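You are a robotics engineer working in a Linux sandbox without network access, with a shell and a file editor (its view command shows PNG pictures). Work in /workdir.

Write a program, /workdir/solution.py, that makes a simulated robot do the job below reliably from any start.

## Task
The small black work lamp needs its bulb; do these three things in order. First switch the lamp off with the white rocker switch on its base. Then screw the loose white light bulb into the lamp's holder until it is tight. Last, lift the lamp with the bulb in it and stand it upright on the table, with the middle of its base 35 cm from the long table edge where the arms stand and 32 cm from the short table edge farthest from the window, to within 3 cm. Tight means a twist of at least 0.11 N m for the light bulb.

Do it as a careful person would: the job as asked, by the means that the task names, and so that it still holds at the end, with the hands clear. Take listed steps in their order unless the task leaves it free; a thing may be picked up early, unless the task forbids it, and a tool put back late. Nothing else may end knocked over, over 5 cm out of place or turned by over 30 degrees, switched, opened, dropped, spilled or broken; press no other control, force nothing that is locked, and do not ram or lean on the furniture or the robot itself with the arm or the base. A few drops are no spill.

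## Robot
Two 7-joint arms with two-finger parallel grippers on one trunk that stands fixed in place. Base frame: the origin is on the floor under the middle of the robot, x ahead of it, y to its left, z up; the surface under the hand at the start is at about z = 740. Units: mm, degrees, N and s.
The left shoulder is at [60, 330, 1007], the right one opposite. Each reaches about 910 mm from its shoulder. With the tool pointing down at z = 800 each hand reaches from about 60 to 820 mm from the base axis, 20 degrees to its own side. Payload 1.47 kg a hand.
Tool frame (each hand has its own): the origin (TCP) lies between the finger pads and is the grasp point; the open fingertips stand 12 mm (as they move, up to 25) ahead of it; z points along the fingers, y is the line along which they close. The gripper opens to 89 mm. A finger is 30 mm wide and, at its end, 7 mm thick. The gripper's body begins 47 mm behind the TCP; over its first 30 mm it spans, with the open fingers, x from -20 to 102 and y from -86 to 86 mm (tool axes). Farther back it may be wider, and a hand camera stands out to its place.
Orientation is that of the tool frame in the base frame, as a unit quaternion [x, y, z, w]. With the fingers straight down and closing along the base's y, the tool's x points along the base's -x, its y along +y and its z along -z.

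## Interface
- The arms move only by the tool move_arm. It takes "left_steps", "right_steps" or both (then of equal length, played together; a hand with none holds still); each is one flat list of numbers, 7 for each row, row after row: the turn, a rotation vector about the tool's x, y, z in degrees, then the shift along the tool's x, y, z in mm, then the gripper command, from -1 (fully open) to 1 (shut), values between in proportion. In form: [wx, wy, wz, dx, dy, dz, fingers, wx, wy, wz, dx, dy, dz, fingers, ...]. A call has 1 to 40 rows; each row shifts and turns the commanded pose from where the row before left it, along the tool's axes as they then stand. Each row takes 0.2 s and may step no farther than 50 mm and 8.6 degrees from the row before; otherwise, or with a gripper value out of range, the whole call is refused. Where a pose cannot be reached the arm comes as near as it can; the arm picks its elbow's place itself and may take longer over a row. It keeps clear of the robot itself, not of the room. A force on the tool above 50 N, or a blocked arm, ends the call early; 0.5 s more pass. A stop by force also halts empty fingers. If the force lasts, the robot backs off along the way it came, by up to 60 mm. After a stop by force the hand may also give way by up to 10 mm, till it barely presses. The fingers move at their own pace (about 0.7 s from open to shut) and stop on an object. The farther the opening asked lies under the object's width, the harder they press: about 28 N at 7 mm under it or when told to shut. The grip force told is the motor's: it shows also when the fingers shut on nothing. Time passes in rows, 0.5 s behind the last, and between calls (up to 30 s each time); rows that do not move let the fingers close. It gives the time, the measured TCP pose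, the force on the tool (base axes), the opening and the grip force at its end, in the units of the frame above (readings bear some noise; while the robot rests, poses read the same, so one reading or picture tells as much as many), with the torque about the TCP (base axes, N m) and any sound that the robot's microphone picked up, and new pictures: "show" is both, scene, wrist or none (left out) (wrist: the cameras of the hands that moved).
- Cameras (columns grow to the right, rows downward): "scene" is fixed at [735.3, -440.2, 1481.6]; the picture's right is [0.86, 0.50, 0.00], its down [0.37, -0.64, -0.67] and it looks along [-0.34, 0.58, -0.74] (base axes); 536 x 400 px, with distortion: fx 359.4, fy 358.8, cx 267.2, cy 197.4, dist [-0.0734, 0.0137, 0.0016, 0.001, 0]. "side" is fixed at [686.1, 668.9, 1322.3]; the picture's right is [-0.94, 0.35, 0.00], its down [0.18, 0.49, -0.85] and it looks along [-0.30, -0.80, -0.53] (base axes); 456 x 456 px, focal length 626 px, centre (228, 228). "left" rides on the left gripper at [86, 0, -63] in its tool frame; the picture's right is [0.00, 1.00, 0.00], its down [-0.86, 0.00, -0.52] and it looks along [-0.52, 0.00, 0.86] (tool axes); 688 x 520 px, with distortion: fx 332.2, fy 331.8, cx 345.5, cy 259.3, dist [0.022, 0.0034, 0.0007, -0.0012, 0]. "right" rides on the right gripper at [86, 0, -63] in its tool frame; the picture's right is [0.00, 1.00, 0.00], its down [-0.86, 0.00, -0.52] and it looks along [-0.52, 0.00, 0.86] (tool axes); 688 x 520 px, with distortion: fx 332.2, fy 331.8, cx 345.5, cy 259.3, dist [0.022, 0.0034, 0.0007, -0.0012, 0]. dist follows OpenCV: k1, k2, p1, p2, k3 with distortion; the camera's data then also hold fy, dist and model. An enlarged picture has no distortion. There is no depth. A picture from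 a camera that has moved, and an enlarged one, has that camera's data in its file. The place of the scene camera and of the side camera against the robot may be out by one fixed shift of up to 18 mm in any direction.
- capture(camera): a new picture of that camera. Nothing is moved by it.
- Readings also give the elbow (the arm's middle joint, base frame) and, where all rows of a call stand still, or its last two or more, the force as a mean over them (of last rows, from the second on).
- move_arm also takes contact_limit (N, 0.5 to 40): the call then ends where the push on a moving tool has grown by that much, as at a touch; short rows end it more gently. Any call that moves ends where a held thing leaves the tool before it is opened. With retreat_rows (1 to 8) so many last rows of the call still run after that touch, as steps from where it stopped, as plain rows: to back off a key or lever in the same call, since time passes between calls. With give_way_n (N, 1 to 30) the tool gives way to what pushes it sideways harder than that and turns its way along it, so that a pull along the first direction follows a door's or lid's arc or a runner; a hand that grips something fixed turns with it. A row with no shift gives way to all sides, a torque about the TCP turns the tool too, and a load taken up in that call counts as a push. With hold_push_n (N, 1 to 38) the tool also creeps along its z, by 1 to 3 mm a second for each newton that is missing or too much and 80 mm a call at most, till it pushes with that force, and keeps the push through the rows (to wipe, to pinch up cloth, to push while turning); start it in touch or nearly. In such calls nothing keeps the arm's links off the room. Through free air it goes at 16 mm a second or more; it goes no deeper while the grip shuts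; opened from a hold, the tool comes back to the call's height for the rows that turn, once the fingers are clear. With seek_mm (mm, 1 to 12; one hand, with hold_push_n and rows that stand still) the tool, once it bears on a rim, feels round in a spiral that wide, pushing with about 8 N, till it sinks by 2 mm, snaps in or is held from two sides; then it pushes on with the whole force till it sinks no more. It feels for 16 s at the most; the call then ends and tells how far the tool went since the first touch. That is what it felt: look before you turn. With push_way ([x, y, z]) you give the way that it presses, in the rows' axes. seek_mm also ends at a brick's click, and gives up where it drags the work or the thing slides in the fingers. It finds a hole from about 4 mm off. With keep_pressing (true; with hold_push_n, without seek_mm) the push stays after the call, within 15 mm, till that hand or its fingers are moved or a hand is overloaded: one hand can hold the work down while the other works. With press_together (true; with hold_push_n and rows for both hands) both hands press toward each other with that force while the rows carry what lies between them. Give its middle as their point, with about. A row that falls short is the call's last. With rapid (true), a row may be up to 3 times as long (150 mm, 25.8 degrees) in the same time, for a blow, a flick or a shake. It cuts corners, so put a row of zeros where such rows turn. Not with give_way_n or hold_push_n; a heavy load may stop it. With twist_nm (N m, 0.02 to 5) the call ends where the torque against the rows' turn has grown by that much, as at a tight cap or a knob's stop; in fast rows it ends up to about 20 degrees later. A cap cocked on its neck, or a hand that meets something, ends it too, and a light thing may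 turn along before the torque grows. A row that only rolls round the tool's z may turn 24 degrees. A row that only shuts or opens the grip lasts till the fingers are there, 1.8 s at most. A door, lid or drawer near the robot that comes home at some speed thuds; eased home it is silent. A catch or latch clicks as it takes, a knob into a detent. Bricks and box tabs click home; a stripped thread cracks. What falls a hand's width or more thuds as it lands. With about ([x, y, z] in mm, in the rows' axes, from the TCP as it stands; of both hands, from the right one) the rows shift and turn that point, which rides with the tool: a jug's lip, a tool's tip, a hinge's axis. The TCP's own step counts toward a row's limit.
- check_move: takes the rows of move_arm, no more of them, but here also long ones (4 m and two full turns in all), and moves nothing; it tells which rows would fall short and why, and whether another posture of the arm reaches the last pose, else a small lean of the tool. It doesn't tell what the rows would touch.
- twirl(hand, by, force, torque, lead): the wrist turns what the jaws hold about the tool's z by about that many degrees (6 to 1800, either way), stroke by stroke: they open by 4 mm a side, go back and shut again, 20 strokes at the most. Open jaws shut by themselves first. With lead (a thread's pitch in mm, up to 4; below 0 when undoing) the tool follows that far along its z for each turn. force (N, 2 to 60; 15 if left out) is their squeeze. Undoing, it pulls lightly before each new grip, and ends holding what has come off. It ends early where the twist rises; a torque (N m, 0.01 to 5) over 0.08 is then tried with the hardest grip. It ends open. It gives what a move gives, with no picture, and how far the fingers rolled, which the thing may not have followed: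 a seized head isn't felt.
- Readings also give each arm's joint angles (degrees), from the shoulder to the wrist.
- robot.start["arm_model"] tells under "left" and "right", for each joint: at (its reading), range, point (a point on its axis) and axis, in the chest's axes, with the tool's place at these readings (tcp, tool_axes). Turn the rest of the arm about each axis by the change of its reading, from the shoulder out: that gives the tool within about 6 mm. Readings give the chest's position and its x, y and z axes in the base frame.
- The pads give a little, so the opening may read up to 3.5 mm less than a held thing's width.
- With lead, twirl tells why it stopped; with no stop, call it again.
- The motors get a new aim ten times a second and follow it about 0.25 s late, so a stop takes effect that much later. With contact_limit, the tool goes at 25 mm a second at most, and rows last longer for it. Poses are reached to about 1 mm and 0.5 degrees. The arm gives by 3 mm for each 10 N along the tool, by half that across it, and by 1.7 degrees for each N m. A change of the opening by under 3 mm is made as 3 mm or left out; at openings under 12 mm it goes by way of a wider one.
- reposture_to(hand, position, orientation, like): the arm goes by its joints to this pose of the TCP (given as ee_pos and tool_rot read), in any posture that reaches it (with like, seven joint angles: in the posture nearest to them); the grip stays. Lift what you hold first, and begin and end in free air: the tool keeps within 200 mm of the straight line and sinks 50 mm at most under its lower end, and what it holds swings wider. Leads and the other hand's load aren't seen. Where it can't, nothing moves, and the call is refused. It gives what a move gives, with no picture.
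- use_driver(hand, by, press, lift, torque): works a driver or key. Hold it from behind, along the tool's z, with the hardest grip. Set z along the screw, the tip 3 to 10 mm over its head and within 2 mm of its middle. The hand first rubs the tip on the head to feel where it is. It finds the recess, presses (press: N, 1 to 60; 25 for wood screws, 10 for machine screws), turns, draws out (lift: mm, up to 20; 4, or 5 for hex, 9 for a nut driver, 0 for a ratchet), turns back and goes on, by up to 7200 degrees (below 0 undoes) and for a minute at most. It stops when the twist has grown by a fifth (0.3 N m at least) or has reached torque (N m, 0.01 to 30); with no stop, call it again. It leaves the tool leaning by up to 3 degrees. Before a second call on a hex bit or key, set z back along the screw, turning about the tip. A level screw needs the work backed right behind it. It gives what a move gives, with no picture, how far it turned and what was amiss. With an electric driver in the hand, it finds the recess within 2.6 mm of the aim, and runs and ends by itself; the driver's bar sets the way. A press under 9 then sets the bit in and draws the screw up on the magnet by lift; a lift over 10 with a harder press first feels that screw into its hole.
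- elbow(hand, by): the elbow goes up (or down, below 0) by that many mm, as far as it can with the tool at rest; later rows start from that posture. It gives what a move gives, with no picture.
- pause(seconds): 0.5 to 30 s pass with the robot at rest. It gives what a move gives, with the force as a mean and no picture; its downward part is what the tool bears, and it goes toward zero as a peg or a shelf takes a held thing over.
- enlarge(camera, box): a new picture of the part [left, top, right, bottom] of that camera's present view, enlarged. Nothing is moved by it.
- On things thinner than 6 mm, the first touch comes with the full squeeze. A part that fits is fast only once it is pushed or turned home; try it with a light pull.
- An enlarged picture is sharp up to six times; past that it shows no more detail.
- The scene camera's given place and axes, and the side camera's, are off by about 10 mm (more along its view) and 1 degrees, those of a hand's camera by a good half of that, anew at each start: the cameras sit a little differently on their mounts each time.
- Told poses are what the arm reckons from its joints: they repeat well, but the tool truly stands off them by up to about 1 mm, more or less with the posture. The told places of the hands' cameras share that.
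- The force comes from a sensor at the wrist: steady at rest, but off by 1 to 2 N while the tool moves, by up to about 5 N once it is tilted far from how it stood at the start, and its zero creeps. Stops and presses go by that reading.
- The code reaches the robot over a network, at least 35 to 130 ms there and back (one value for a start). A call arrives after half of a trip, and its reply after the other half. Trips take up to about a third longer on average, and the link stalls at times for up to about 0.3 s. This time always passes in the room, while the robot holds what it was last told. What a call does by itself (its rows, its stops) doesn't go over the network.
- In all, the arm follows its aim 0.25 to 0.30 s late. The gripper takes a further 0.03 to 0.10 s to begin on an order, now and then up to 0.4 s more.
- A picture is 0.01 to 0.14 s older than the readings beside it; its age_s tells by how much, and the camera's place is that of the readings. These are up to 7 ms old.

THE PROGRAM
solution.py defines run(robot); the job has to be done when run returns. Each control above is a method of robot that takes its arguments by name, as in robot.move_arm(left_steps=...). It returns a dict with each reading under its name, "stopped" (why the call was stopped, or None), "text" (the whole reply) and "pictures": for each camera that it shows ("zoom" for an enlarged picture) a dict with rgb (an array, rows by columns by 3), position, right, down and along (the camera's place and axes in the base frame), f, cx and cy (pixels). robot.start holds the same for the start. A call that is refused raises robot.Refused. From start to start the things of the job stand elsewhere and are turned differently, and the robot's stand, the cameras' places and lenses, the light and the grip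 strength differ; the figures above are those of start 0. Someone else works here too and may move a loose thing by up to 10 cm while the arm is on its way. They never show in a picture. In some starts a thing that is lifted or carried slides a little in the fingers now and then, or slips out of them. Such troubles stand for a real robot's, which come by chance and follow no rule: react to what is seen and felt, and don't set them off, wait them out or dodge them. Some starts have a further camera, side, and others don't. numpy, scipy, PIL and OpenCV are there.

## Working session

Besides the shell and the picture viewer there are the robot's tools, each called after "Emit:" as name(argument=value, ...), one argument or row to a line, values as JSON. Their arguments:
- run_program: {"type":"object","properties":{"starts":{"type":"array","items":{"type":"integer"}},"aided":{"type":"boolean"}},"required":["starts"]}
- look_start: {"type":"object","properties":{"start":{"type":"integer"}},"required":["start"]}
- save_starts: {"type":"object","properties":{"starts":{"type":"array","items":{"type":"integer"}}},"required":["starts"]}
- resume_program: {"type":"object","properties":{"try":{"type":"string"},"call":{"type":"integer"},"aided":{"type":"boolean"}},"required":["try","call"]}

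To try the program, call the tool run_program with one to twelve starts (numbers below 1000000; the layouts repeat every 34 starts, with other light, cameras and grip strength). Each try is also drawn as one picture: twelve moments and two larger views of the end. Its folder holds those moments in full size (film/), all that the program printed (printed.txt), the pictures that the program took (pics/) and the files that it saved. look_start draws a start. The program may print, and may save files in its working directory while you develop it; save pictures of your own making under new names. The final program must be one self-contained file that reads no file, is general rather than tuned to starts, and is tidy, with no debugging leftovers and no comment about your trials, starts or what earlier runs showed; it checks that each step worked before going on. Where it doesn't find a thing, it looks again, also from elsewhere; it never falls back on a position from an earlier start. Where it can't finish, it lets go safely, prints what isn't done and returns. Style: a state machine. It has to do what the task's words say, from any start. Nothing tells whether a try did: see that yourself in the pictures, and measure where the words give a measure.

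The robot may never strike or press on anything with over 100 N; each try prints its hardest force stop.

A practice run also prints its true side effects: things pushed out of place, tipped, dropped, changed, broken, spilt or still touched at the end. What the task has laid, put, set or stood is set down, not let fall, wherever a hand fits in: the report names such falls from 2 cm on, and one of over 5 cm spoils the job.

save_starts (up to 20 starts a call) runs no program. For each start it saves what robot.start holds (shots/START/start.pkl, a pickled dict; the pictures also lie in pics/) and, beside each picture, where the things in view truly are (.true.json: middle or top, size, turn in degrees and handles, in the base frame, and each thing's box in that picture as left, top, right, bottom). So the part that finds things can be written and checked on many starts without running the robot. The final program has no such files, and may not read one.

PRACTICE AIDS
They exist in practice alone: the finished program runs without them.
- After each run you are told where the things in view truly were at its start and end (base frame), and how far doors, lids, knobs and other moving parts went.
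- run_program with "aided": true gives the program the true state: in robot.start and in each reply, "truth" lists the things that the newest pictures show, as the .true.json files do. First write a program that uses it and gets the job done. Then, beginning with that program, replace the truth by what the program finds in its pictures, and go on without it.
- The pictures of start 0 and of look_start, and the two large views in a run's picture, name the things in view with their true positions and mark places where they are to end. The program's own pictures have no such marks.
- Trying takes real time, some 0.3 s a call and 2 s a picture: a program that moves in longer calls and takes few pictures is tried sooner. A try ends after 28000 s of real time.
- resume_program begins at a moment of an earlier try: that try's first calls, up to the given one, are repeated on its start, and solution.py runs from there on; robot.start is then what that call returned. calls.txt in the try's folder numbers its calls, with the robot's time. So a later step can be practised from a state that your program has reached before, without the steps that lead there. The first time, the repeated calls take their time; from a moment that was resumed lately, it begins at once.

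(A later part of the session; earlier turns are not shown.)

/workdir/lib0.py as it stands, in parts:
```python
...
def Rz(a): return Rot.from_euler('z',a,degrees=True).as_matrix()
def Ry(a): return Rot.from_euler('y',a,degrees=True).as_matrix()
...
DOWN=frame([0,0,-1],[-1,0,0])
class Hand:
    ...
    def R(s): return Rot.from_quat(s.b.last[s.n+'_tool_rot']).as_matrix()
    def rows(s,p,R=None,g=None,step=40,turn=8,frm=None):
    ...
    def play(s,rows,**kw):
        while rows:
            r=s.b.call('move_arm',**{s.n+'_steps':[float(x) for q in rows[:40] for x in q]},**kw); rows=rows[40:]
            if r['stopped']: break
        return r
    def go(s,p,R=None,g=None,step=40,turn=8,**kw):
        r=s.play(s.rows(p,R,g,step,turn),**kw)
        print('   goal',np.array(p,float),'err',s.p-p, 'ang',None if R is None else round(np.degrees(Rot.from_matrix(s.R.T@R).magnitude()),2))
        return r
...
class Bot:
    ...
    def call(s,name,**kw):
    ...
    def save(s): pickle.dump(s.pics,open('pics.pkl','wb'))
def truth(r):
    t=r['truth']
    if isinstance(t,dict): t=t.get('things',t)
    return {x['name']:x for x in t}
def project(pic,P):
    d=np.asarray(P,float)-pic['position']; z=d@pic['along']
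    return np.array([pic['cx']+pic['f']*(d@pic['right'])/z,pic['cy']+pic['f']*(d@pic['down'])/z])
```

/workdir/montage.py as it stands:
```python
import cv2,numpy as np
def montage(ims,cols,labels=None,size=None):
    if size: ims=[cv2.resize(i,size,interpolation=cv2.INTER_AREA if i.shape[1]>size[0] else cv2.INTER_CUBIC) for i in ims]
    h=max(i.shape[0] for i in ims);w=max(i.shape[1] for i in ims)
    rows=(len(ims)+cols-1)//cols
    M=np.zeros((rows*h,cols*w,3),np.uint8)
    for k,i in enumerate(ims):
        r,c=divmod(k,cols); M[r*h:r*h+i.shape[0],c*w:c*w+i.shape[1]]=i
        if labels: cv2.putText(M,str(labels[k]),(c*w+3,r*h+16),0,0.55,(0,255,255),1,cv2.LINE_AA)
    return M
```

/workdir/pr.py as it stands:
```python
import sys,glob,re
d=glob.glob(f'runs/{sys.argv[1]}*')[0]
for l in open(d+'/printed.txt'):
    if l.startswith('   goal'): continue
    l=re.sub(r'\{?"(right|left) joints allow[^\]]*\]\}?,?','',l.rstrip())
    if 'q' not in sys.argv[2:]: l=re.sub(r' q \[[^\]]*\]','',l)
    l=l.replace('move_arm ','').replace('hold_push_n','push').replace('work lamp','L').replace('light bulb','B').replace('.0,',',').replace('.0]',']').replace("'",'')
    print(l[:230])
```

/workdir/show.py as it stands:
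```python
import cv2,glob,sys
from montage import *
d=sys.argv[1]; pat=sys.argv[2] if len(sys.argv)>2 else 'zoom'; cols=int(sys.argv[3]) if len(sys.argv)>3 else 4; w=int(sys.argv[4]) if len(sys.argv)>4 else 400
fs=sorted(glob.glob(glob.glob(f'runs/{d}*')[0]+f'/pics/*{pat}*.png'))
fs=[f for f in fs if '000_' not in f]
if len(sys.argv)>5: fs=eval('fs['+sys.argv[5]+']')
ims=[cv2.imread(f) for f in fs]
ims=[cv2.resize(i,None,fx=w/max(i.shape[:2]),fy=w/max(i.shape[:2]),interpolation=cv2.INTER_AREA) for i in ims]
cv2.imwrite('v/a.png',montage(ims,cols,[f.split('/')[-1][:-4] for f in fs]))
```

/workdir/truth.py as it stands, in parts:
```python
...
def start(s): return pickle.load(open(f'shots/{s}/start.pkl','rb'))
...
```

```bash
cd /workdir; python3 pr.py 011 q | tail -n +6| cut -c1-180; python3 show.py 011 zoom 4 450 2:
```

```text
right {contact_limit: 5} t 133.4 [599.1, 88.6, 817.4] F [0, 0.4, -0.1] T [-0.03, 0, -0.01] w 88.8 0.1 q [-17.5, 64.4, 58, 98.6, -140.4, 13.5, -95.6]   
right {} t 135.0 [599.7, 88.3, 818.4] F [0.6, -1.4, 0.7] T [-0.09, 0.18, 0.04] w 36.4 28.2 q [-17.6, 64.3, 58, 98.5, -140.3, 13.5, -95.6]   
pause right {seconds: 1} t 136.6 [599.3, 88.3, 818.4] F [-1.4, 0.2, 0.1] T [-0.08, -0.14, -0.05] w 36.4 28.6 q [-17.6, 64.3, 58, 98.6, -140.2, 13.4, -95.7]   {}
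right {} t 138.0 [600.1, 87.9, 842.6] F [0.1, 0.3, -6.5] T [-0.01, -0.01, 0.03] w 36.4 27.2 q [-17.1, 59.7, 57, 99.1, -135.4, 11.3, -96.6]   
pause right {seconds: 1} t 139.6 [600.2, 88.1, 843.1] F [0.2, 0.2, -6.4] T [0, -0.01, 0.04] w 36.4 27.8 q [-17.1, 59.7, 57.1, 99.1, -135.4, 11.3, -96.6]   {}
      {L: ([600, 88, 815], -75, 0), B: ([600, 88, 892], -89, 0)} []
right {} t 141.2 [607, 58, 843.3] F [-0.6, 0.7, -6.5] T [-0.03, -0.04, -0.03] w 36.4 27.9 q [-22.4, 58.1, 61.5, 106.4, -138.1, 22.9, -89.1]   
pause right {seconds: 0.5} t 142.3 [607.1, 58.1, 843] F [-0.3, 0.5, -6.2] T [-0.03, -0.02, 0.01] w 36.4 27.5 q [-22.4, 58.2, 61.5, 106.3, -138.2, 22.9, -89.1]   {}
      {L: ([607, 58, 815], -85, 1), B: ([607, 59, 893], -99, 1)} []
right {} t 143.7 [614.6, 29.7, 842.8] F [-0.3, 0.7, -6] T [-0.07, 0.01, -0.01] w 36.4 28.1 q [-24.8, 55.4, 63.1, 111.3, -137.9, 32.4, -80.7]   
pause right {seconds: 0.5} t 144.8 [614.9, 29.3, 842.5] F [-0.4, 0.5, -6.2] T [-0.03, -0.01, 0.02] w 36.4 28.0 q [-24.8, 55.5, 63, 111.2, -138, 32.3, -80.7]   {}
      {L: ([614, 29, 815], -95, 0), B: ([615, 29, 892], -110, 0)} []
right {} t 146.2 [622.5, -0.7, 843.4] F [-0.3, 0.7, -6.3] T [-0.04, -0.01, 0.01] w 36.4 28.0 q [-26.6, 53.2, 64.3, 114.9, -135.3, 40.8, -75.7]   
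pause right {seconds: 0.5} t 147.3 [622.6, -0.7, 843.2] F [-0.5, 0.7, -6.3] T [-0.04, -0.02, 0] w 36.4 28.2 q [-26.6, 53.2, 64.3, 114.8, -135.3, 40.8, -75.7]   {}
      {L: ([622, -1, 815], -105, 0), B: ([622, 0, 893], -119, 0)} []
right {} t 148.7 [629.6, -29.9, 842.8] F [-0.3, 0.9, -6] T [-0.05, 0.02, 0] w 36.4 27.7 q [-26.8, 51.5, 65, 117.2, -131.7, 49.9, -70.4]   
pause right {seconds: 0.5} t 149.8 [630, -29.9, 843.2] F [-0.4, 0.9, -6.2] T [-0.05, 0, 0] w 36.4 28.0 q [-26.9, 51.4, 65, 117.1, -131.6, 49.8, -70.5]   {}
      {L: ([629, -30, 815], -115, 0), B: ([629, -30, 893], -130, 0)} []
right {contact_limit: 5} t 152.7 [629.5, -29.3, 818.3] F [-0.1, 1.3, -3.4] T [-0.06, 0, 0.02] w 36.4 27.9 q [-24.9, 53.7, 62.1, 116.5, -135.5, 50.1, -67.9] STOP stopped in row 11 (
pause right {seconds: 0.5} t 153.7 [629.4, -29.4, 818.3] F [-0.7, 1, -4] T [-0.02, -0.02, 0.03] w 36.4 28.0 q [-25, 53.7, 62.1, 116.5, -135.5, 50.1, -68]   {}
      {L: ([629, -29, 790], -115, 0), B: ([629, -29, 868], -129, 0)} []
right {} t 155.1 [630.3, -29.9, 818.6] F [-0.1, 0.5, -0.3] T [-0.03, -0.05, -0.04] w 88.8 0.1 q [-24.9, 53.6, 62, 116.4, -135.4, 50, -68]   
right {} t 157.0 [516.5, -50.1, 818.3] F [0.2, 0.6, -0.1] T [-0.04, 0, -0.03] w 88.8 0.1 q [-33.5, 42.9, 70.7, 138.9, -135.4, 57.2, -55.5]   
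      {L: ([629, -29, 790], -115, 0), B: ([629, -29, 868], -129, 0)} [taken]
```

View /workdir/v/a.png

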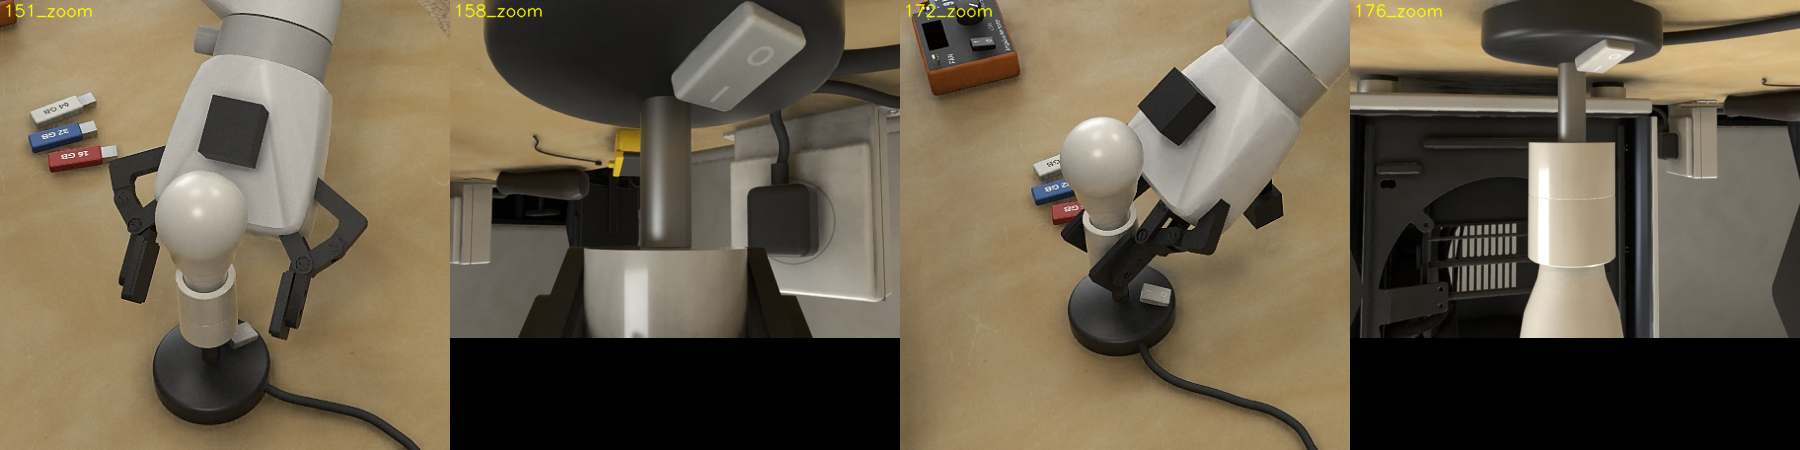

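```bash
cd /workdir; cat > exp6.py <<'E'
def tilted(az,tilt):
    return Rz(az-180)@Ry(-tilt)@DOWN
def run(robot):
    b=Bot(robot); R=b.Rh; L=b.L
    T=truth(robot.start); lamp=np.array(T['work lamp']['centre']); bulb=np.array(T['light bulb']['centre'])
    for c,p in robot.start['pictures'].items():
        b.pics.append(dict(p,cam=c,src=c,truth=robot.start['truth'],state={k:v for k,v in b.last.items() if k.startswith(('left_','right_'))},tag='start'))
    def both(pl,Rl,pr,Rr,**kw):
        a=L.rows(pl,Rl);c=R.rows(pr,Rr);n=max(len(a),len(c))+1
        a+=[[0]*6+[-1]]*(n-len(a));c+=[[0]*6+[-1]]*(n-len(c))
        b.call('move_arm',left_steps=[float(x) for q in a for x in q],right_steps=[float(x) for q in c for x in q],**kw)
    def tag(t):
        for p in b.pics: p.setdefault('tag',t)
    both([260,220,1070],tilted(180,-12),[260,-120,1070],tilted(180,-12),show='wrist'); tag('edge')
    both([460,230,1090],tilted(160,8),[460,-200,1090],tilted(200,8),show='wrist'); tag('far')
    left=np.hypot(*(lamp[:2]-[60,330]))<np.hypot(*(lamp[:2]-[60,-330]))-30
    if left: H=L; R.go([270,-380,1080],DOWN); azs=(220,180,140)
    else: H=R; L.go([270,380,1080],DOWN); azs=(205,170,135)
    for P,views,name in ((lamp,[(azs[0],48,250),(azs[1],56,240),(azs[2],48,250)],'lamp'),(bulb,[(azs[1],56,240),(azs[0],45,240)],'bulb')):
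        for az,el,d in views:
            A=tilted(az,58.8-el); C=P+d*np.array([np.cos(np.radians(el))*np.cos(np.radians(az)),np.cos(np.radians(el))*np.sin(np.radians(az)),np.sin(np.radians(el))])
            r=H.play(H.rows(C-A@[86,0,-63],A)+[[0]*6+[-1]]*2,show='wrist'); tag(name+'_wide')
            u=project(r['pictures'][H.n],P)
            b.call('enlarge',camera=H.n,box=[int(u[0]-110),int(u[1]-90),int(u[0]+110),int(u[1]+90)]); tag(name)
    b.save()
E
cat lib0.py exp6.py > solution.py
```

```text
(no output)
```

Emit:
run_program(
  starts=[2,5,8,13,23,27],
  aided=true,
)

```text
start 2: the program ran to its end; ended at 18 s after 13 calls; force stops 0; side effects: none; picture: runs/012_start2/film.png
truly, at the start (base frame, mm): lamp switch middle [693.0, 106.0, 758.0], turned to 10.0 degrees (shut -10.0, open 10.0); work lamp middle [671.0, 96.0, 790.0], turned 111.0 degrees; table corner top [630.0, -70.0, 740.0], turned -90.0 degrees; light bulb middle [600.0, -50.0, 792.0], turned -90.0 degrees; memory stick middle [627.0, -140.0, 744.0], turned -10.0 degrees; lamp plug middle [630.0, 234.0, 806.0], turned 0.0 degrees; memory stick middle [635.0, -171.0, 744.0], turned -1.0 degrees; memory stick middle [627.0, -201.0, 744.0], turned 8.0 degrees; fan speed button middle [817.0, -64.0, 1073.0], slid to -0.0 (shut 0.0, open 2.0); reset button middle [822.0, -87.0, 1074.0], slid to -0.0 (shut 0.0, open 2.0); power button middle [821.0, -33.0, 1073.0], slid to -0.0 (shut 0.0, open 2.0)
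truly, at the end (base frame, mm): lamp switch middle [693.0, 106.0, 758.0], turned to 10.0 degrees (shut -10.0, open 10.0); work lamp middle [671.0, 96.0, 790.0], turned 111.0 degrees; table corner top [630.0, -70.0, 740.0], turned -90.0 degrees; light bulb middle [600.0, -50.0, 792.0], turned -90.0 degrees; memory stick middle [627.0, -140.0, 744.0], turned -10.0 degrees; memory stick middle [635.0, -171.0, 744.0], turned -1.0 degrees; memory stick middle [627.0, -201.0, 744.0], turned 8.0 degrees; lamp cord middle [662.0, 138.0, 749.0]; fan speed button middle [817.0, -64.0, 1073.0], slid to -0.0 (shut 0.0, open 2.0); reset button middle [822.0, -87.0, 1074.0], slid to -0.0 (shut 0.0, open 2.0); power button middle [821.0, -33.0, 1073.0], slid to -0.0 (shut 0.0, open 2.0); tester switch middle [662.0, -355.0, 771.0], turned to -10.0 degrees (shut -10.0, open 10.0); front radiator screw middle [878.0, -182.0, 989.0], turned to 720.0 degrees (shut 720.0, open 0.0); lamp plug middle [630.0, 234.0, 806.0], turned 0.0 degrees; speed dial middle [664.0, -404.0, 777.0], turned to 0.0 degrees (shut 0.0, open 270.0); fan tester middle [675.0, -402.0, 758.0], turned -90.0 degrees
truly, parts that move: lamp switch turns from -10 (shut) to 10 (open) degrees: 10 at the start, 10 to 10 on the way, 10 at the end; fan speed button slides from 0 (shut) to 2 (open) mm: -0 at the start, -0 to -0 on the way, -0 at the end; reset button slides from 0 (shut) to 2 (open) mm: -0 at the start, -0 to -0 on the way, -0 at the end; power button slides from 0 (shut) to 2 (open) mm: -0 at the start, -0 to -0 on the way, -0 at the end; tester switch turns from -10 (shut) to 10 (open) degrees: -10 at the start, -10 to -10 on the way, -10 at the end; speed dial turns from 0 (shut) to 270 (open) degrees: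 0 at the start, 0 to 0 on the way, 0 at the end; front radiator screw turns from 720 (shut) to 0 (open) degrees: 720 at the start, 720 to 720 on the way, 720 at the end; bit case lid turns from 0 (shut) to 150 (open) degrees: -0 at the start, -0 to -0 on the way, -0 at the end
move_arm left {'show': 'wrist'} t 1.6 [259.9, 219.8, 1069.7] F [-0.2, -0.2, 0.3] T [0.03, -0.03, -0.01] w 88.8 0.0 q [69.9, -48.3, -28.8, 132.2, -12.1, 100.0, -130.1]   {"left joints allow a turn about the tool's z of": [140.0, -360.0], "right joints allow a turn about the tool's z of": [360.0, -120.0]}
move_arm left {'show': 'wrist'} t 3.8 [460.6, 229.9, 1089.9] F [0.0, -0.4, -0.1] T [0.05, 0.01, 0.01] w 88.8 0.0 q [82.2, -35.9, -50.1, 116.6, -29.3, 80.9, -160.8]   {"left joints allow a turn about the tool's z of": [40.0, -360.0], "right joints allow a turn about the tool's z of": [360.0, 0.0]}
move_arm right {} t 5.8 [269.3, -379.9, 1080.1] F [0.1, 0.4, 0.1] T [-0.06, 0.01, -0.01] w 88.8 0.1 q [35.6, -61.0, -24.3, 137.0, -21.4, 100.9, -160.9]   {"right joints allow a turn about the tool's z of": [360.0, -90.0]}
   goal [ 270. -380. 1080.] err [-0.7  0.1  0.1] ang 0.11
move_arm left {'show': 'wrist'} t 8.4 [616.5, 50.1, 929.9] F [-0.2, 0.0, 0.0] T [0.0, -0.02, -0.01] w 88.8 0.0 q [70.9, 42.6, -57.8, 84.6, 27.8, 66.3, -127.9]   {"left joints allow a turn about the tool's z of": [60.0, -320.0]}
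move_arm left {'show': 'wrist'} t 10.6 [625.0, 95.6, 930.2] F [-0.2, -0.1, 0.0] T [0.02, -0.02, 0.0] w 88.8 0.1 q [57.8, 35.8, -47.2, 85.9, 26.9, 67.6, -173.0]   {"left joints allow a turn about the tool's z of": [10.0, -360.0]}
move_arm left {'show': 'wrist'} t 12.9 [616.5, 141.8, 930.4] F [-0.3, -0.2, 0.0] T [0.02, -0.04, 0.01] w 88.8 0.0 q [-41.1, 41.2, 73.7, 101.6, -43.3, 59.7, -175.4]   {"left joints allow a turn about the tool's z of": [10.0, -360.0]}
move_arm left {'show': 'wrist'} t 15.2 [555.6, -50.2, 932.2] F [-0.2, -0.2, -0.1] T [0.03, -0.02, 0.0] w 88.8 0.0 q [0.2, 43.3, 56.4, 80.0, -38.5, 74.3, -121.0]   {"left joints allow a turn about the tool's z of": [60.0, -320.0]}
move_arm left {'show': 'wrist'} t 17.4 [545.9, -96.1, 921.1] F [-0.2, 0.0, 0.2] T [0.0, -0.03, -0.01] w 88.8 0.1 q [18.7, 43.8, 43.0, 72.7, -43.2, 77.3, -75.6]   {"left joints allow a turn about the tool's z of": [100.0, -270.0]}

start 5: the program ran to its end; ended at 16 s after 13 calls; force stops 0; side effects: none; picture: runs/012_start5/film.png
truly, at the start (base frame, mm): lamp switch middle [445.0, 153.0, 758.0], turned to 10.0 degrees (shut -10.0, open 10.0); work lamp middle [462.0, 135.0, 790.0], turned -141.0 degrees; table corner top [530.0, -20.0, 740.0], turned -90.0 degrees; light bulb middle [500.0, 0.0, 792.0], turned -90.0 degrees; lamp plug middle [530.0, 284.0, 806.0], turned 0.0 degrees; reset button middle [722.0, -37.0, 1074.0], slid to -0.0 (shut 0.0, open 2.0); fan speed button middle [717.0, -14.0, 1073.0], slid to -0.0 (shut 0.0, open 2.0); memory stick middle [527.0, -151.0, 744.0], turned 8.0 degrees; memory stick middle [527.0, -90.0, 744.0], turned -10.0 degrees; memory stick middle [535.0, -121.0, 744.0], turned -1.0 degrees; power button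 middle [721.0, 17.0, 1073.0], slid to -0.0 (shut 0.0, open 2.0); tester switch middle [562.0, -305.0, 771.0], turned to -10.0 degrees (shut -10.0, open 10.0); lamp cord middle [475.0, 258.0, 747.0]; speed dial middle [564.0, -354.0, 777.0], turned to 0.0 degrees (shut 0.0, open 270.0); bit case lid middle [649.0, 286.0, 759.0], turned to -0.0 degrees (shut 0.0, open 150.0); fan tester middle [575.0, -352.0, 758.0], turned -90.0 degrees
truly, at the end (base frame, mm): lamp switch middle [445.0, 153.0, 758.0], turned to 10.0 degrees (shut -10.0, open 10.0); work lamp middle [462.0, 135.0, 790.0], turned -141.0 degrees; table corner top [530.0, -20.0, 740.0], turned -90.0 degrees; light bulb middle [500.0, 0.0, 792.0], turned -90.0 degrees; memory stick middle [527.0, -90.0, 744.0], turned -10.0 degrees; memory stick middle [535.0, -121.0, 744.0], turned -1.0 degrees; memory stick middle [527.0, -151.0, 744.0], turned 8.0 degrees; fan speed button middle [717.0, -14.0, 1073.0], slid to -0.0 (shut 0.0, open 2.0); power button middle [721.0, 17.0, 1073.0], slid to -0.0 (shut 0.0, open 2.0); reset button middle [722.0, -37.0, 1074.0], slid to -0.0 (shut 0.0, open 2.0); lamp plug middle [530.0, 284.0, 806.0], turned 0.0 degrees; lamp cord middle [475.0, 258.0, 747.0]; tester switch middle [562.0, -305.0, 771.0], turned to -10.0 degrees (shut -10.0, open 10.0); bit case lid middle [649.0, 286.0, 759.0], turned to -0.0 degrees (shut 0.0, open 150.0); front radiator rotor middle [834.0, -91.0, 941.0], turned to -0.0 degrees (shut 0.0, open 360.0); bit case middle [648.0, 286.0, 748.0], turned -50.0 degrees
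truly, parts that move: lamp switch turns from -10 (shut) to 10 (open) degrees: 10 at the start, 10 to 10 on the way, 10 at the end; reset button slides from 0 (shut) to 2 (open) mm: -0 at the start, -0 to -0 on the way, -0 at the end; fan speed button slides from 0 (shut) to 2 (open) mm: -0 at the start, -0 to -0 on the way, -0 at the end; power button slides from 0 (shut) to 2 (open) mm: -0 at the start, -0 to -0 on the way, -0 at the end; tester switch turns from -10 (shut) to 10 (open) degrees: -10 at the start, -10 to -10 on the way, -10 at the end; speed dial turns from 0 (shut) to 270 (open) degrees: 0 at the start, 0 to 0 on the way, 0 at the end; bit case lid turns from 0 (shut) to 150 (open) degrees: -0 at the start, -0 to -0 on the way, -0 at the end; front spare board slot left latch turns from 0 (shut) to 35 (open) degrees: 35 at the start, 35 to 35 on the way, 35 at the end
move_arm left {'show': 'wrist'} t 2.2 [259.7, 220.8, 1069.8] F [0.0, 0.1, 0.0] T [-0.02, -0.01, 0.01] w 88.7 0.1 q [-47.8, -61.2, 37.7, 129.4, 29.4, 114.4, 159.7]   {"left joints allow a turn about the tool's z of": [360.0, -70.0], "right joints allow a turn about the tool's z of": [360.0, -120.0]}
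move_arm left {'show': 'wrist'} t 4.2 [460.5, 230.2, 1090.3] F [0.0, 0.1, -0.1] T [-0.01, 0.0, 0.01] w 88.7 0.1 q [-60.6, -39.5, 52.3, 115.6, 34.4, 84.6, 145.0]   {"left joints allow a turn about the tool's z of": [350.0, -50.0], "right joints allow a turn about the tool's z of": [360.0, 0.0]}
move_arm right {} t 6.4 [270.1, -379.8, 1079.4] F [0.3, 0.0, 0.0] T [0.0, 0.04, 0.0] w 88.7 0.0 q [38.3, -62.2, -25.2, 137.0, -22.7, 101.5, -159.2]   {"right joints allow a turn about the tool's z of": [360.0, -90.0]}
   goal [ 270. -380. 1080.] err [ 0.1  0.2 -0.6] ang 0.41
move_arm left {'show': 'wrist'} t 8.2 [421.7, 127.7, 972.7] F [-0.2, -0.3, 0.2] T [0.03, -0.01, 0.0] w 88.7 0.0 q [-94.3, -116.1, 38.5, 124.8, 86.8, 135.5, 175.8]   {'left hand out of reach, approached as far as the arm can': 'row 6 (row 6: joint 2, 7 at its end (1 is at the shoulder); short by 5.0 mm and 1.0 degrees)', "left joints allow a turn about the tool's z of": [350.0, 0.0]}
move_arm left {'show': 'wrist'} t 10.1 [416.4, 135.2, 930.8] F [-0.1, 0.0, 0.3] T [0.01, 0.0, 0.02] w 88.7 0.1 q [-83.4, -105.4, 54.8, 127.8, 82.5, 124.8, 151.4]   {"left joints allow a turn about the tool's z of": [330.0, -20.0]}
move_arm left {'show': 'wrist'} t 12.5 [407.4, 180.7, 930.1] F [-0.1, 0.2, -0.1] T [-0.02, -0.01, 0.01] w 88.7 0.1 q [-74.2, -93.3, 59.7, 140.3, 78.7, 109.1, 106.0]   {"left joints allow a turn about the tool's z of": [330.0, -70.0]}
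move_arm left {'show': 'wrist'} t 14.8 [454.4, -0.4, 932.1] F [0.3, 0.0, 0.3] T [0.02, 0.05, 0.0] w 88.7 0.0 q [-80.0, -92.5, 63.5, 105.9, 85.0, 113.2, 173.7]   {"left joints allow a turn about the tool's z of": [350.0, 0.0]}
move_arm left {'show': 'wrist'} t 15.7 [454.0, -2.7, 932.2] F [0.1, -0.1, 0.1] T [0.02, 0.01, 0.01] w 88.7 0.1 q [-80.5, -94.6, 62.0, 105.9, 86.5, 114.6, 175.5]   {'left hand out of reach, approached as far as the arm can': 'row 1 (row 1: joint 7 at its end (1 is at the shoulder); short by 6.0 mm and 5.0 degrees)', "left joints allow a turn about the tool's z of": [350.0, 0.0]}

start 8: the program ran to its end; ended at 18 s after 13 calls; force stops 0; side effects: none; picture: runs/012_start8/film.png
truly, at the start (base frame, mm): lamp switch middle [617.0, 77.0, 758.0], turned to 10.0 degrees (shut -10.0, open 10.0); work lamp middle [598.0, 92.0, 790.0], turned 47.0 degrees; table corner top [630.0, -120.0, 740.0], turned -90.0 degrees; light bulb middle [600.0, -100.0, 792.0], turned -90.0 degrees; lamp plug middle [630.0, 184.0, 806.0], turned 0.0 degrees; lamp cord middle [580.0, 90.0, 775.0]; memory stick middle [627.0, -190.0, 744.0], turned -10.0 degrees; memory stick middle [635.0, -221.0, 744.0], turned -1.0 degrees; fan speed button middle [817.0, -114.0, 1073.0], slid to -0.0 (shut 0.0, open 2.0); memory stick middle [627.0, -251.0, 744.0], turned 8.0 degrees; reset button middle [822.0, -137.0, 1074.0], slid to -0.0 (shut 0.0, open 2.0); power button middle [821.0, -83.0, 1073.0], slid to -0.0 (shut 0.0, open 2.0); bit case lid middle [749.0, 186.0, 759.0], turned to -0.0 degrees (shut 0.0, open 150.0); tester switch middle [662.0, -405.0, 771.0], turned to -10.0 degrees (shut -10.0, open 10.0); bit case middle [748.0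, 186.0, 748.0], turned -50.0 degrees
truly, at the end (base frame, mm): lamp switch middle [617.0, 77.0, 758.0], turned to 10.0 degrees (shut -10.0, open 10.0); work lamp middle [598.0, 92.0, 790.0], turned 47.0 degrees; table corner top [630.0, -120.0, 740.0], turned -90.0 degrees; light bulb middle [600.0, -100.0, 792.0], turned -90.0 degrees; memory stick middle [627.0, -190.0, 744.0], turned -10.0 degrees; memory stick middle [635.0, -221.0, 744.0], turned -1.0 degrees; memory stick middle [627.0, -251.0, 744.0], turned 8.0 degrees; lamp cord middle [580.0, 90.0, 775.0]; fan speed button middle [817.0, -114.0, 1073.0], slid to -0.0 (shut 0.0, open 2.0); reset button middle [822.0, -137.0, 1074.0], slid to -0.0 (shut 0.0, open 2.0); tester switch middle [662.0, -405.0, 771.0], turned to -10.0 degrees (shut -10.0, open 10.0); power button middle [821.0, -83.0, 1073.0], slid to -0.0 (shut 0.0, open 2.0); lamp plug middle [630.0, 184.0, 806.0], turned 0.0 degrees; speed dial middle [664.0, -454.0, 777.0], turned to 0.0 degrees (shut 0.0, open 270.0); fan tester middle [675.0, -452.0, 758.0], turned -90.0 degrees; case fan rotor middle [858.0, -343.0, 753.0], turned to -0.0 degrees (shut 0.0, open 360.0)
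truly, parts that move: lamp switch turns from -10 (shut) to 10 (open) degrees: 10 at the start, 10 to 10 on the way, 10 at the end; fan speed button slides from 0 (shut) to 2 (open) mm: -0 at the start, -0 to -0 on the way, -0 at the end; reset button slides from 0 (shut) to 2 (open) mm: -0 at the start, -0 to -0 on the way, -0 at the end; power button slides from 0 (shut) to 2 (open) mm: -0 at the start, -0 to -0 on the way, -0 at the end; bit case lid turns from 0 (shut) to 150 (open) degrees: -0 at the start, -0 to -0 on the way, -0 at the end; tester switch turns from -10 (shut) to 10 (open) degrees: -10 at the start, -10 to -10 on the way, -10 at the end; front computer slot left latch turns from 0 (shut) to 35 (open) degrees: 0 at the start, 0 to 0 on the way, 0 at the end; speed dial turns from 0 (shut) to 270 (open) degrees: 0 at the start, 0 to 0 on the way, 0 at the end
move_arm left {'show': 'wrist'} t 1.9 [259.6, 220.1, 1070.3] F [0.2, -0.1, 0.3] T [0.01, 0.03, -0.01] w 88.7 0.1 q [38.7, -40.4, -10.2, 132.5, -0.2, 97.9, -148.4]   {"left joints allow a turn about the tool's z of": [140.0, -360.0], "right joints allow a turn about the tool's z of": [360.0, -120.0]}
move_arm left {'show': 'wrist'} t 3.9 [461.1, 229.5, 1090.9] F [-0.2, -0.1, 0.4] T [0.02, -0.01, 0.0] w 88.7 0.1 q [51.8, -23.0, -30.9, 117.7, -12.3, 74.5, -175.6]   {"left joints allow a turn about the tool's z of": [0.0, -360.0], "right joints allow a turn about the tool's z of": [360.0, -40.0]}
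move_arm right {} t 6.0 [268.1, -378.8, 1079.5] F [-0.3, -0.1, -0.1] T [0.02, -0.04, 0.0] w 88.7 0.0 q [54.8, -69.9, -29.4, 135.7, -29.2, 108.7, -146.1]   {"right joints allow a turn about the tool's z of": [360.0, -100.0]}
   goal [ 270. -380. 1080.] err [-1.9  1.2 -0.5] ang 0.43
move_arm left {'show': 'wrist'} t 8.7 [544.4, 46.6, 930.1] F [0.0, -0.1, 0.3] T [0.01, 0.01, 0.0] w 88.7 0.0 q [53.2, 17.9, -21.4, 103.1, -5.1, 56.9, -104.4]   {"left joints allow a turn about the tool's z of": [70.0, -320.0]}
move_arm left {'show': 'wrist'} t 11.0 [553.3, 92.2, 930.2] F [0.2, 0.0, 0.0] T [0.0, 0.03, 0.0] w 88.7 0.1 q [39.9, 15.2, -15.2, 105.1, 3.5, 57.7, -156.5]   {"left joints allow a turn about the tool's z of": [20.0, -360.0]}
move_arm left {'show': 'wrist'} t 13.6 [542.6, 137.5, 929.8] F [-0.1, 0.2, -0.1] T [-0.03, -0.01, 0.0] w 88.7 0.0 q [-55.3, 28.7, 83.5, 118.6, -33.7, 51.6, -175.5]   {"left joints allow a turn about the tool's z of": [10.0, -360.0]}
move_arm left {'show': 'wrist'} t 15.9 [555.0, -100.0, 932.7] F [0.3, 0.0, 0.1] T [-0.01, 0.04, 0.0] w 88.7 0.2 q [12.0, 47.8, 50.6, 68.2, -38.0, 77.7, -120.7]   {"left joints allow a turn about the tool's z of": [60.0, -320.0]}
move_arm left {'show': 'wrist'} t 18.3 [545.6, -145.7, 920.8] F [0.4, 0.1, 0.5] T [-0.02, 0.07, 0.01] w 88.7 0.1 q [30.7, 51.6, 37.0, 56.0, -42.4, 82.8, -76.7]   {"left joints allow a turn about the tool's z of": [100.0, -260.0]}

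start 13: the program ran to its end; ended at 17 s after 13 calls; force stops 0; side effects: none; picture: runs/012_start13/film.png
truly, at the start (base frame, mm): lamp switch middle [726.0, -30.0, 758.0], turned to 10.0 degrees (shut -10.0, open 10.0); work lamp middle [702.0, -24.0, 790.0], turned 71.0 degrees; table corner top [630.0, -120.0, 740.0], turned -90.0 degrees; lamp plug middle [630.0, 184.0, 806.0], turned 0.0 degrees; light bulb middle [600.0, -100.0, 792.0], turned -90.0 degrees; lamp cord middle [653.0, 35.0, 747.0]; power button middle [821.0, -83.0, 1073.0], slid to -0.0 (shut 0.0, open 2.0); bit case lid middle [748.0, 186.0, 759.0], turned to -0.0 degrees (shut 0.0, open 150.0); bit case middle [748.0, 186.0, 748.0], turned -50.0 degrees; fan speed button middle [817.0, -113.0, 1073.0], slid to -0.0 (shut 0.0, open 2.0)
truly, at the end (base frame, mm): lamp switch middle [726.0, -30.0, 758.0], turned to 10.0 degrees (shut -10.0, open 10.0); work lamp middle [702.0, -24.0, 790.0], turned 71.0 degrees; table corner top [630.0, -120.0, 740.0], turned -90.0 degrees; light bulb middle [600.0, -100.0, 792.0], turned -90.0 degrees; memory stick middle [627.0, -190.0, 744.0], turned -10.0 degrees; memory stick middle [635.0, -220.0, 744.0], turned -1.0 degrees; memory stick middle [627.0, -251.0, 744.0], turned 8.0 degrees; lamp cord middle [653.0, 35.0, 747.0]; fan speed button middle [817.0, -113.0, 1073.0], slid to -0.0 (shut 0.0, open 2.0); reset button middle [822.0, -137.0, 1074.0], slid to -0.0 (shut 0.0, open 2.0); power button middle [821.0, -83.0, 1073.0], slid to -0.0 (shut 0.0, open 2.0); tester switch middle [662.0, -405.0, 771.0], turned to -10.0 degrees (shut -10.0, open 10.0); lamp plug middle [630.0, 184.0, 806.0], turned 0.0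 degrees; speed dial middle [664.0, -454.0, 777.0], turned to 0.0 degrees (shut 0.0, open 270.0); fan tester middle [675.0, -452.0, 758.0], turned -90.0 degrees; front radiator rotor middle [934.0, -190.0, 941.0], turned to -0.0 degrees (shut 0.0, open 360.0)
truly, parts that move: lamp switch turns from -10 (shut) to 10 (open) degrees: 10 at the start, 10 to 10 on the way, 10 at the end; power button slides from 0 (shut) to 2 (open) mm: -0 at the start, -0 to -0 on the way, -0 at the end; bit case lid turns from 0 (shut) to 150 (open) degrees: -0 at the start, -0 to -0 on the way, -0 at the end; fan speed button slides from 0 (shut) to 2 (open) mm: -0 at the start, -0 to -0 on the way, -0 at the end; reset button slides from 0 (shut) to 2 (open) mm: -0 at the start, -0 to -0 on the way, -0 at the end; tester switch turns from -10 (shut) to 10 (open) degrees: -10 at the start, -10 to -10 on the way, -10 at the end; front radiator rotor turns from 0 (shut) to 360 (open) degrees: -0 at the start, -0 to -0 on the way, -0 at the end; speed dial turns from 0 (shut) to 270 (open) degrees: 0 at the start, 0 to 0 on the way, 0 at the end
move_arm left {'show': 'wrist'} t 2.1 [260.2, 220.5, 1069.4] F [0.2, 0.2, -0.1] T [-0.03, 0.04, 0.01] w 88.8 0.0 q [49.1, -42.2, -16.7, 132.7, -4.1, 97.8, -142.6]   {"left joints allow a turn about the tool's z of": [140.0, -360.0], "right joints allow a turn about the tool's z of": [360.0, -120.0]}
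move_arm left {'show': 'wrist'} t 4.3 [460.0, 229.4, 1090.7] F [0.0, 0.1, -0.1] T [-0.02, 0.0, 0.0] w 88.8 0.0 q [55.0, -24.1, -33.2, 117.9, -13.6, 74.7, -174.4]   {"left joints allow a turn about the tool's z of": [40.0, -360.0], "right joints allow a turn about the tool's z of": [360.0, -40.0]}
move_arm left {} t 6.3 [269.2, 378.9, 1079.3] F [0.4, -0.1, 0.1] T [0.01, 0.06, 0.0] w 88.8 0.0 q [34.2, -60.6, -23.6, 137.3, -20.7, 100.3, -161.5]   {"left joints allow a turn about the tool's z of": [100.0, -360.0]}
   goal [ 270.  380. 1080.] err [-0.8 -1.1 -0.7] ang 0.28
move_arm right {'show': 'wrist'} t 9.2 [638.2, -53.4, 930.7] F [-0.1, -0.2, 0.1] T [0.04, 0.0, 0.01] w 88.8 0.1 q [160.1, -45.2, -115.5, 87.2, -46.6, 64.4, -153.9]   {"right joints allow a turn about the tool's z of": [340.0, -30.0]}
move_arm right {'show': 'wrist'} t 11.5 [657.2, -16.9, 929.5] F [0.1, -0.2, 0.0] T [0.03, 0.03, 0.01] w 88.8 0.1 q [175.1, -68.4, -96.5, 58.0, -70.9, 94.7, -116.8]   {"right joints allow a turn about the tool's z of": [290.0, -60.0]}
move_arm right {'show': 'wrist'} t 12.5 [656.7, -14.3, 929.5] F [-0.2, 0.3, 0.4] T [-0.03, -0.01, 0.0] w 88.8 0.0 q [175.6, -72.5, -89.1, 57.4, -78.8, 98.9, -113.9]   {'right hand out of reach, approached as far as the arm can': 'row 1 (row 1: joint 1 at its end (1 is at the shoulder); short by 7.0 mm and 5.0 degrees)', "right joints allow a turn about the tool's z of": [290.0, -60.0]}
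move_arm right {'show': 'wrist'} t 14.4 [555.1, -92.5, 931.8] F [0.2, -0.1, 0.1] T [0.02, 0.04, 0.01] w 88.8 0.0 q [145.3, -71.2, -79.6, 99.1, -72.8, 95.9, -103.0]   {"right joints allow a turn about the tool's z of": [300.0, -70.0]}
move_arm right {'show': 'wrist'} t 16.5 [535.3, -130.0, 921.5] F [0.1, 0.1, 0.2] T [0.0, 0.03, 0.0] w 88.8 0.0 q [129.2, -79.5, -73.9, 119.1, -82.6, 88.9, -134.3]   {"right joints allow a turn about the tool's z of": [350.0, -40.0]}

start 23: the program ran to its end; ended at 17 s after 13 calls; force stops 0; side effects: none; picture: runs/012_start23/film.png
truly, at the start (base frame, mm): lamp switch middle [670.0, -18.0, 758.0], turned to 10.0 degrees (shut -10.0, open 10.0); work lamp middle [648.0, -7.0, 790.0], turned 59.0 degrees; table corner top [580.0, -120.0, 740.0], turned -90.0 degrees; light bulb middle [550.0, -100.0, 792.0], turned -90.0 degrees; lamp plug middle [580.0, 184.0, 806.0], turned 0.0 degrees; memory stick middle [577.0, -190.0, 744.0], turned -10.0 degrees; memory stick middle [577.0, -251.0, 744.0], turned 8.0 degrees; memory stick middle [585.0, -221.0, 744.0], turned -1.0 degrees; reset button middle [772.0, -137.0, 1074.0], slid to -0.0 (shut 0.0, open 2.0); fan speed button middle [767.0, -114.0, 1073.0], slid to -0.0 (shut 0.0, open 2.0); power button middle [771.0, -83.0, 1073.0], slid to -0.0 (shut 0.0, open 2.0); lamp cord middle [590.0, 41.0, 747.0]; tester switch middle [612.0, -405.0, 771.0], turned to -10.0 degrees (shut -10.0, open 10.0); speed dial middle [614.0, -454.0, 777.0], turned to 0.0 degrees (shut 0.0, open 270.0); bit case lid middle [699.0, 186.0, 759.0], turned to -0.0 degrees (shut 0.0, open 150.0); bit case middle [698.0, 186.0, 748.0], turned -50.0 degrees
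truly, at the end (base frame, mm): lamp switch middle [670.0, -18.0, 758.0], turned to 10.0 degrees (shut -10.0, open 10.0); work lamp middle [648.0, -7.0, 790.0], turned 59.0 degrees; table corner top [580.0, -120.0, 740.0], turned -90.0 degrees; light bulb middle [550.0, -100.0, 792.0], turned -90.0 degrees; memory stick middle [577.0, -190.0, 744.0], turned -10.0 degrees; memory stick middle [585.0, -221.0, 744.0], turned -1.0 degrees; memory stick middle [577.0, -251.0, 744.0], turned 8.0 degrees; lamp cord middle [590.0, 41.0, 747.0]; fan speed button middle [767.0, -114.0, 1073.0], slid to -0.0 (shut 0.0, open 2.0); reset button middle [772.0, -137.0, 1074.0], slid to -0.0 (shut 0.0, open 2.0); power button middle [771.0, -83.0, 1073.0], slid to -0.0 (shut 0.0, open 2.0); tester switch middle [612.0, -405.0, 771.0], turned to -10.0 degrees (shut -10.0, open 10.0); lamp plug middle [580.0, 184.0, 806.0], turned 0.0 degrees; speed dial middle [614.0, -454.0, 777.0], turned to 0.0 degrees (shut 0.0, open 270.0); fan tester middle [625.0, -452.0, 758.0], turned -90.0 degrees; front radiator rotor middle [884.0, -191.0, 941.0], turned to -0.0 degrees (shut 0.0, open 360.0)
truly, parts that move: lamp switch turns from -10 (shut) to 10 (open) degrees: 10 at the start, 10 to 10 on the way, 10 at the end; reset button slides from 0 (shut) to 2 (open) mm: -0 at the start, -0 to -0 on the way, -0 at the end; fan speed button slides from 0 (shut) to 2 (open) mm: -0 at the start, -0 to -0 on the way, -0 at the end; power button slides from 0 (shut) to 2 (open) mm: -0 at the start, -0 to -0 on the way, -0 at the end; tester switch turns from -10 (shut) to 10 (open) degrees: -10 at the start, -10 to -10 on the way, -10 at the end; speed dial turns from 0 (shut) to 270 (open) degrees: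 0 at the start, 0 to 0 on the way, 0 at the end; bit case lid turns from 0 (shut) to 150 (open) degrees: -0 at the start, -0 to -0 on the way, -0 at the end; front radiator rotor turns from 0 (shut) to 360 (open) degrees: -0 at the start, -0 to -0 on the way, -0 at the end
move_arm left {'show': 'wrist'} t 1.8 [259.5, 219.8, 1069.2] F [-0.1, -0.3, 0.1] T [0.04, -0.03, -0.01] w 88.8 0.1 q [38.8, -40.7, -10.1, 132.9, -0.4, 97.5, -148.2]   {"left joints allow a turn about the tool's z of": [140.0, -360.0], "right joints allow a turn about the tool's z of": [360.0, -120.0]}
move_arm left {'show': 'wrist'} t 3.9 [461.2, 229.4, 1089.9] F [-0.1, 0.5, -0.1] T [-0.08, -0.02, -0.02] w 88.8 0.0 q [52.3, -23.0, -31.3, 117.7, -12.3, 74.4, -175.2]   {"left joints allow a turn about the tool's z of": [0.0, -360.0], "right joints allow a turn about the tool's z of": [360.0, -40.0]}
move_arm left {} t 6.1 [270.0, 380.5, 1079.5] F [0.2, -0.2, 0.0] T [0.03, 0.03, 0.01] w 88.8 0.0 q [36.1, -61.4, -24.5, 137.1, -21.8, 100.8, -161.0]   {"left joints allow a turn about the tool's z of": [90.0, -360.0]}
   goal [ 270.  380. 1080.] err [ 0.   0.5 -0.5] ang 0.5
move_arm right {'show': 'wrist'} t 8.5 [583.1, -36.9, 929.5] F [-0.2, -0.4, -0.2] T [0.05, -0.03, 0.02] w 88.8 0.1 q [157.6, -35.2, -116.0, 99.8, -39.7, 57.5, -150.9]   {"right joints allow a turn about the tool's z of": [330.0, -30.0]}
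move_arm right {'show': 'wrist'} t 10.8 [603.6, 0.7, 930.6] F [0.0, -0.4, 0.2] T [0.05, 0.02, 0.0] w 88.8 0.0 q [175.1, -47.5, -121.0, 75.5, -42.7, 77.3, -116.6]   {"right joints allow a turn about the tool's z of": [290.0, -60.0]}
move_arm right {'show': 'wrist'} t 12.4 [600.6, 26.9, 929.8] F [-0.1, 0.0, 0.3] T [-0.01, 0.0, 0.01] w 88.8 0.0 q [175.3, -70.5, -88.6, 69.8, -80.0, 99.5, -82.2]   {'right hand out of reach, approached as far as the arm can': 'row 4 (row 4: joint 1 at its end (1 is at the shoulder); short by 8.0 mm and 6.0 degrees)', "right joints allow a turn about the tool's z of": [250.0, -90.0]}
move_arm right {'show': 'wrist'} t 14.3 [505.8, -92.7, 932.6] F [-0.1, -0.1, -0.1] T [0.01, 0.0, 0.0] w 88.8 0.0 q [141.4, -74.5, -74.6, 108.7, -72.8, 98.6, -96.7]   {"right joints allow a turn about the tool's z of": [300.0, -80.0]}
move_arm right {'show': 'wrist'} t 16.4 [485.4, -129.9, 921.3] F [0.1, 0.0, 0.0] T [-0.01, 0.03, 0.0] w 88.8 0.0 q [126.3, -83.3, -69.9, 128.0, -82.9, 93.1, -129.3]   {"right joints allow a turn about the tool's z of": [310.0, -40.0]}

start 27: the program ran to its end; ended at 18 s after 13 calls; force stops 0; side effects: none; picture: runs/012_start27/film.png
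truly, at the start (base frame, mm): lamp switch middle [539.0, 155.0, 758.0], turned to 10.0 degrees (shut -10.0, open 10.0); work lamp middle [544.0, 131.0, 790.0], turned -173.0 degrees; table corner top [530.0, -70.0, 740.0], turned -90.0 degrees; light bulb middle [500.0, -50.0, 792.0], turned -90.0 degrees; fan speed button middle [717.0, -64.0, 1073.0], slid to -0.0 (shut 0.0, open 2.0); lamp plug middle [530.0, 234.0, 806.0], turned 0.0 degrees; reset button middle [722.0, -87.0, 1074.0], slid to -0.0 (shut 0.0, open 2.0); power button middle [721.0, -33.0, 1073.0], slid to -0.0 (shut 0.0, open 2.0); memory stick middle [527.0, -140.0, 744.0], turned -10.0 degrees; lamp cord middle [520.0, 181.0, 746.0]; memory stick middle [535.0, -171.0, 744.0], turned -1.0 degrees; memory stick middle [527.0, -201.0, 744.0], turned 8.0 degrees; bit case lid middle [649.0, 236.0, 759.0], turned to -0.0 degrees (shut 0.0, open 150.0); bit case middle [648.0, 236.0, 748.0], turned -50.0 degrees
truly, at the end (base frame, mm): lamp switch middle [539.0, 155.0, 758.0], turned to 10.0 degrees (shut -10.0, open 10.0); work lamp middle [544.0, 131.0, 790.0], turned -173.0 degrees; table corner top [530.0, -70.0, 740.0], turned -90.0 degrees; light bulb middle [500.0, -50.0, 792.0], turned -90.0 degrees; memory stick middle [527.0, -140.0, 744.0], turned -10.0 degrees; memory stick middle [535.0, -171.0, 744.0], turned -1.0 degrees; memory stick middle [527.0, -201.0, 744.0], turned 8.0 degrees; fan speed button middle [717.0, -64.0, 1073.0], slid to -0.0 (shut 0.0, open 2.0); reset button middle [722.0, -87.0, 1074.0], slid to -0.0 (shut 0.0, open 2.0); power button middle [721.0, -33.0, 1073.0], slid to -0.0 (shut 0.0, open 2.0); tester switch middle [562.0, -355.0, 771.0], turned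 to -10.0 degrees (shut -10.0, open 10.0); lamp cord middle [520.0, 181.0, 746.0]; lamp plug middle [530.0, 234.0, 806.0], turned 0.0 degrees; speed dial middle [564.0, -404.0, 777.0], turned to 0.0 degrees (shut 0.0, open 270.0); fan tester middle [575.0, -402.0, 758.0], turned -90.0 degrees; case fan rotor middle [758.0, -293.0, 753.0], turned to -0.0 degrees (shut 0.0, open 360.0)
truly, parts that move: lamp switch turns from -10 (shut) to 10 (open) degrees: 10 at the start, 10 to 10 on the way, 10 at the end; fan speed button slides from 0 (shut) to 2 (open) mm: -0 at the start, -0 to -0 on the way, -0 at the end; reset button slides from 0 (shut) to 2 (open) mm: -0 at the start, -0 to -0 on the way, -0 at the end; power button slides from 0 (shut) to 2 (open) mm: -0 at the start, -0 to -0 on the way, -0 at the end; bit case lid turns from 0 (shut) to 150 (open) degrees: -0 at the start, -0 to -0 on the way, -0 at the end; tester switch turns from -10 (shut) to 10 (open) degrees: -10 at the start, -10 to -10 on the way, -10 at the end; speed dial turns from 0 (shut) to 270 (open) degrees: 0 at the start, 0 to 0 on the way, 0 at the end; front computer slot left latch turns from 0 (shut) to 35 (open) degrees: 0 at the start, 0 to 0 on the way, 0 at the end
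move_arm left {'show': 'wrist'} t 1.8 [260.2, 220.3, 1069.8] F [0.5, 0.1, 0.1] T [-0.02, 0.06, 0.0] w 88.8 0.1 q [73.6, -50.0, -30.8, 132.1, -13.6, 100.6, -127.5]   {"left joints allow a turn about the tool's z of": [140.0, -360.0], "right joints allow a turn about the tool's z of": [360.0, -40.0]}
move_arm left {'show': 'wrist'} t 3.9 [460.3, 229.7, 1090.5] F [0.3, -0.3, 0.4] T [0.04, 0.03, 0.0] w 88.8 0.0 q [86.8, -39.1, -51.8, 116.2, -32.8, 83.1, -157.8]   {"left joints allow a turn about the tool's z of": [40.0, -360.0], "right joints allow a turn about the tool's z of": [360.0, 0.0]}
move_arm right {} t 6.7 [269.6, -379.4, 1079.7] F [0.2, 0.0, 0.1] T [0.01, 0.04, 0.01] w 88.8 0.1 q [37.5, -61.5, -24.9, 136.8, -22.1, 101.5, -159.6]   {"right joints allow a turn about the tool's z of": [360.0, -90.0]}
   goal [ 270. -380. 1080.] err [-0.4  0.6 -0.3] ang 0.11
move_arm left {'show': 'wrist'} t 9.4 [489.5, 85.4, 928.7] F [0.5, -0.4, 0.2] T [0.05, 0.08, 0.0] w 88.8 0.0 q [91.4, 9.3, -59.9, 119.1, -2.8, 53.0, -106.6]   {"left joints allow a turn about the tool's z of": [70.0, -330.0]}
move_arm left {'show': 'wrist'} t 11.7 [498.1, 130.3, 931.1] F [0.3, -0.1, 0.3] T [0.01, 0.03, 0.0] w 88.8 0.1 q [80.8, 4.2, -56.6, 121.0, 2.5, 53.8, -157.0]   {"left joints allow a turn about the tool's z of": [10.0, -360.0]}
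move_arm left {'show': 'wrist'} t 14.0 [489.7, 177.5, 929.9] F [0.2, -0.3, 0.5] T [0.05, 0.04, -0.01] w 88.8 0.1 q [99.7, -31.5, -75.9, 131.6, -35.7, 51.1, -175.3]   {"left joints allow a turn about the tool's z of": [20.0, -360.0]}
move_arm left {'show': 'wrist'} t 16.3 [454.5, -50.2, 931.6] F [0.2, -0.2, 0.4] T [0.03, 0.03, 0.0] w 88.8 0.1 q [170.3, -30.4, -114.6, 102.3, -32.8, 66.2, -113.9]   {"left joints allow a turn about the tool's z of": [70.0, -290.0]}
move_arm left {'show': 'wrist'} t 18.2 [447.7, -88.1, 922.7] F [0.4, -0.3, 0.0] T [0.05, 0.05, 0.02] w 88.8 0.0 q [175.4, -60.2, -91.5, 93.1, -70.3, 93.7, -59.4]   {'left hand out of reach, approached as far as the arm can': 'row 6 (row 6: joint 1 at its end (1 is at the shoulder); short by 8.0 mm and 7.0 degrees)', "left joints allow a turn about the tool's z of": [110.0, -230.0]}
```

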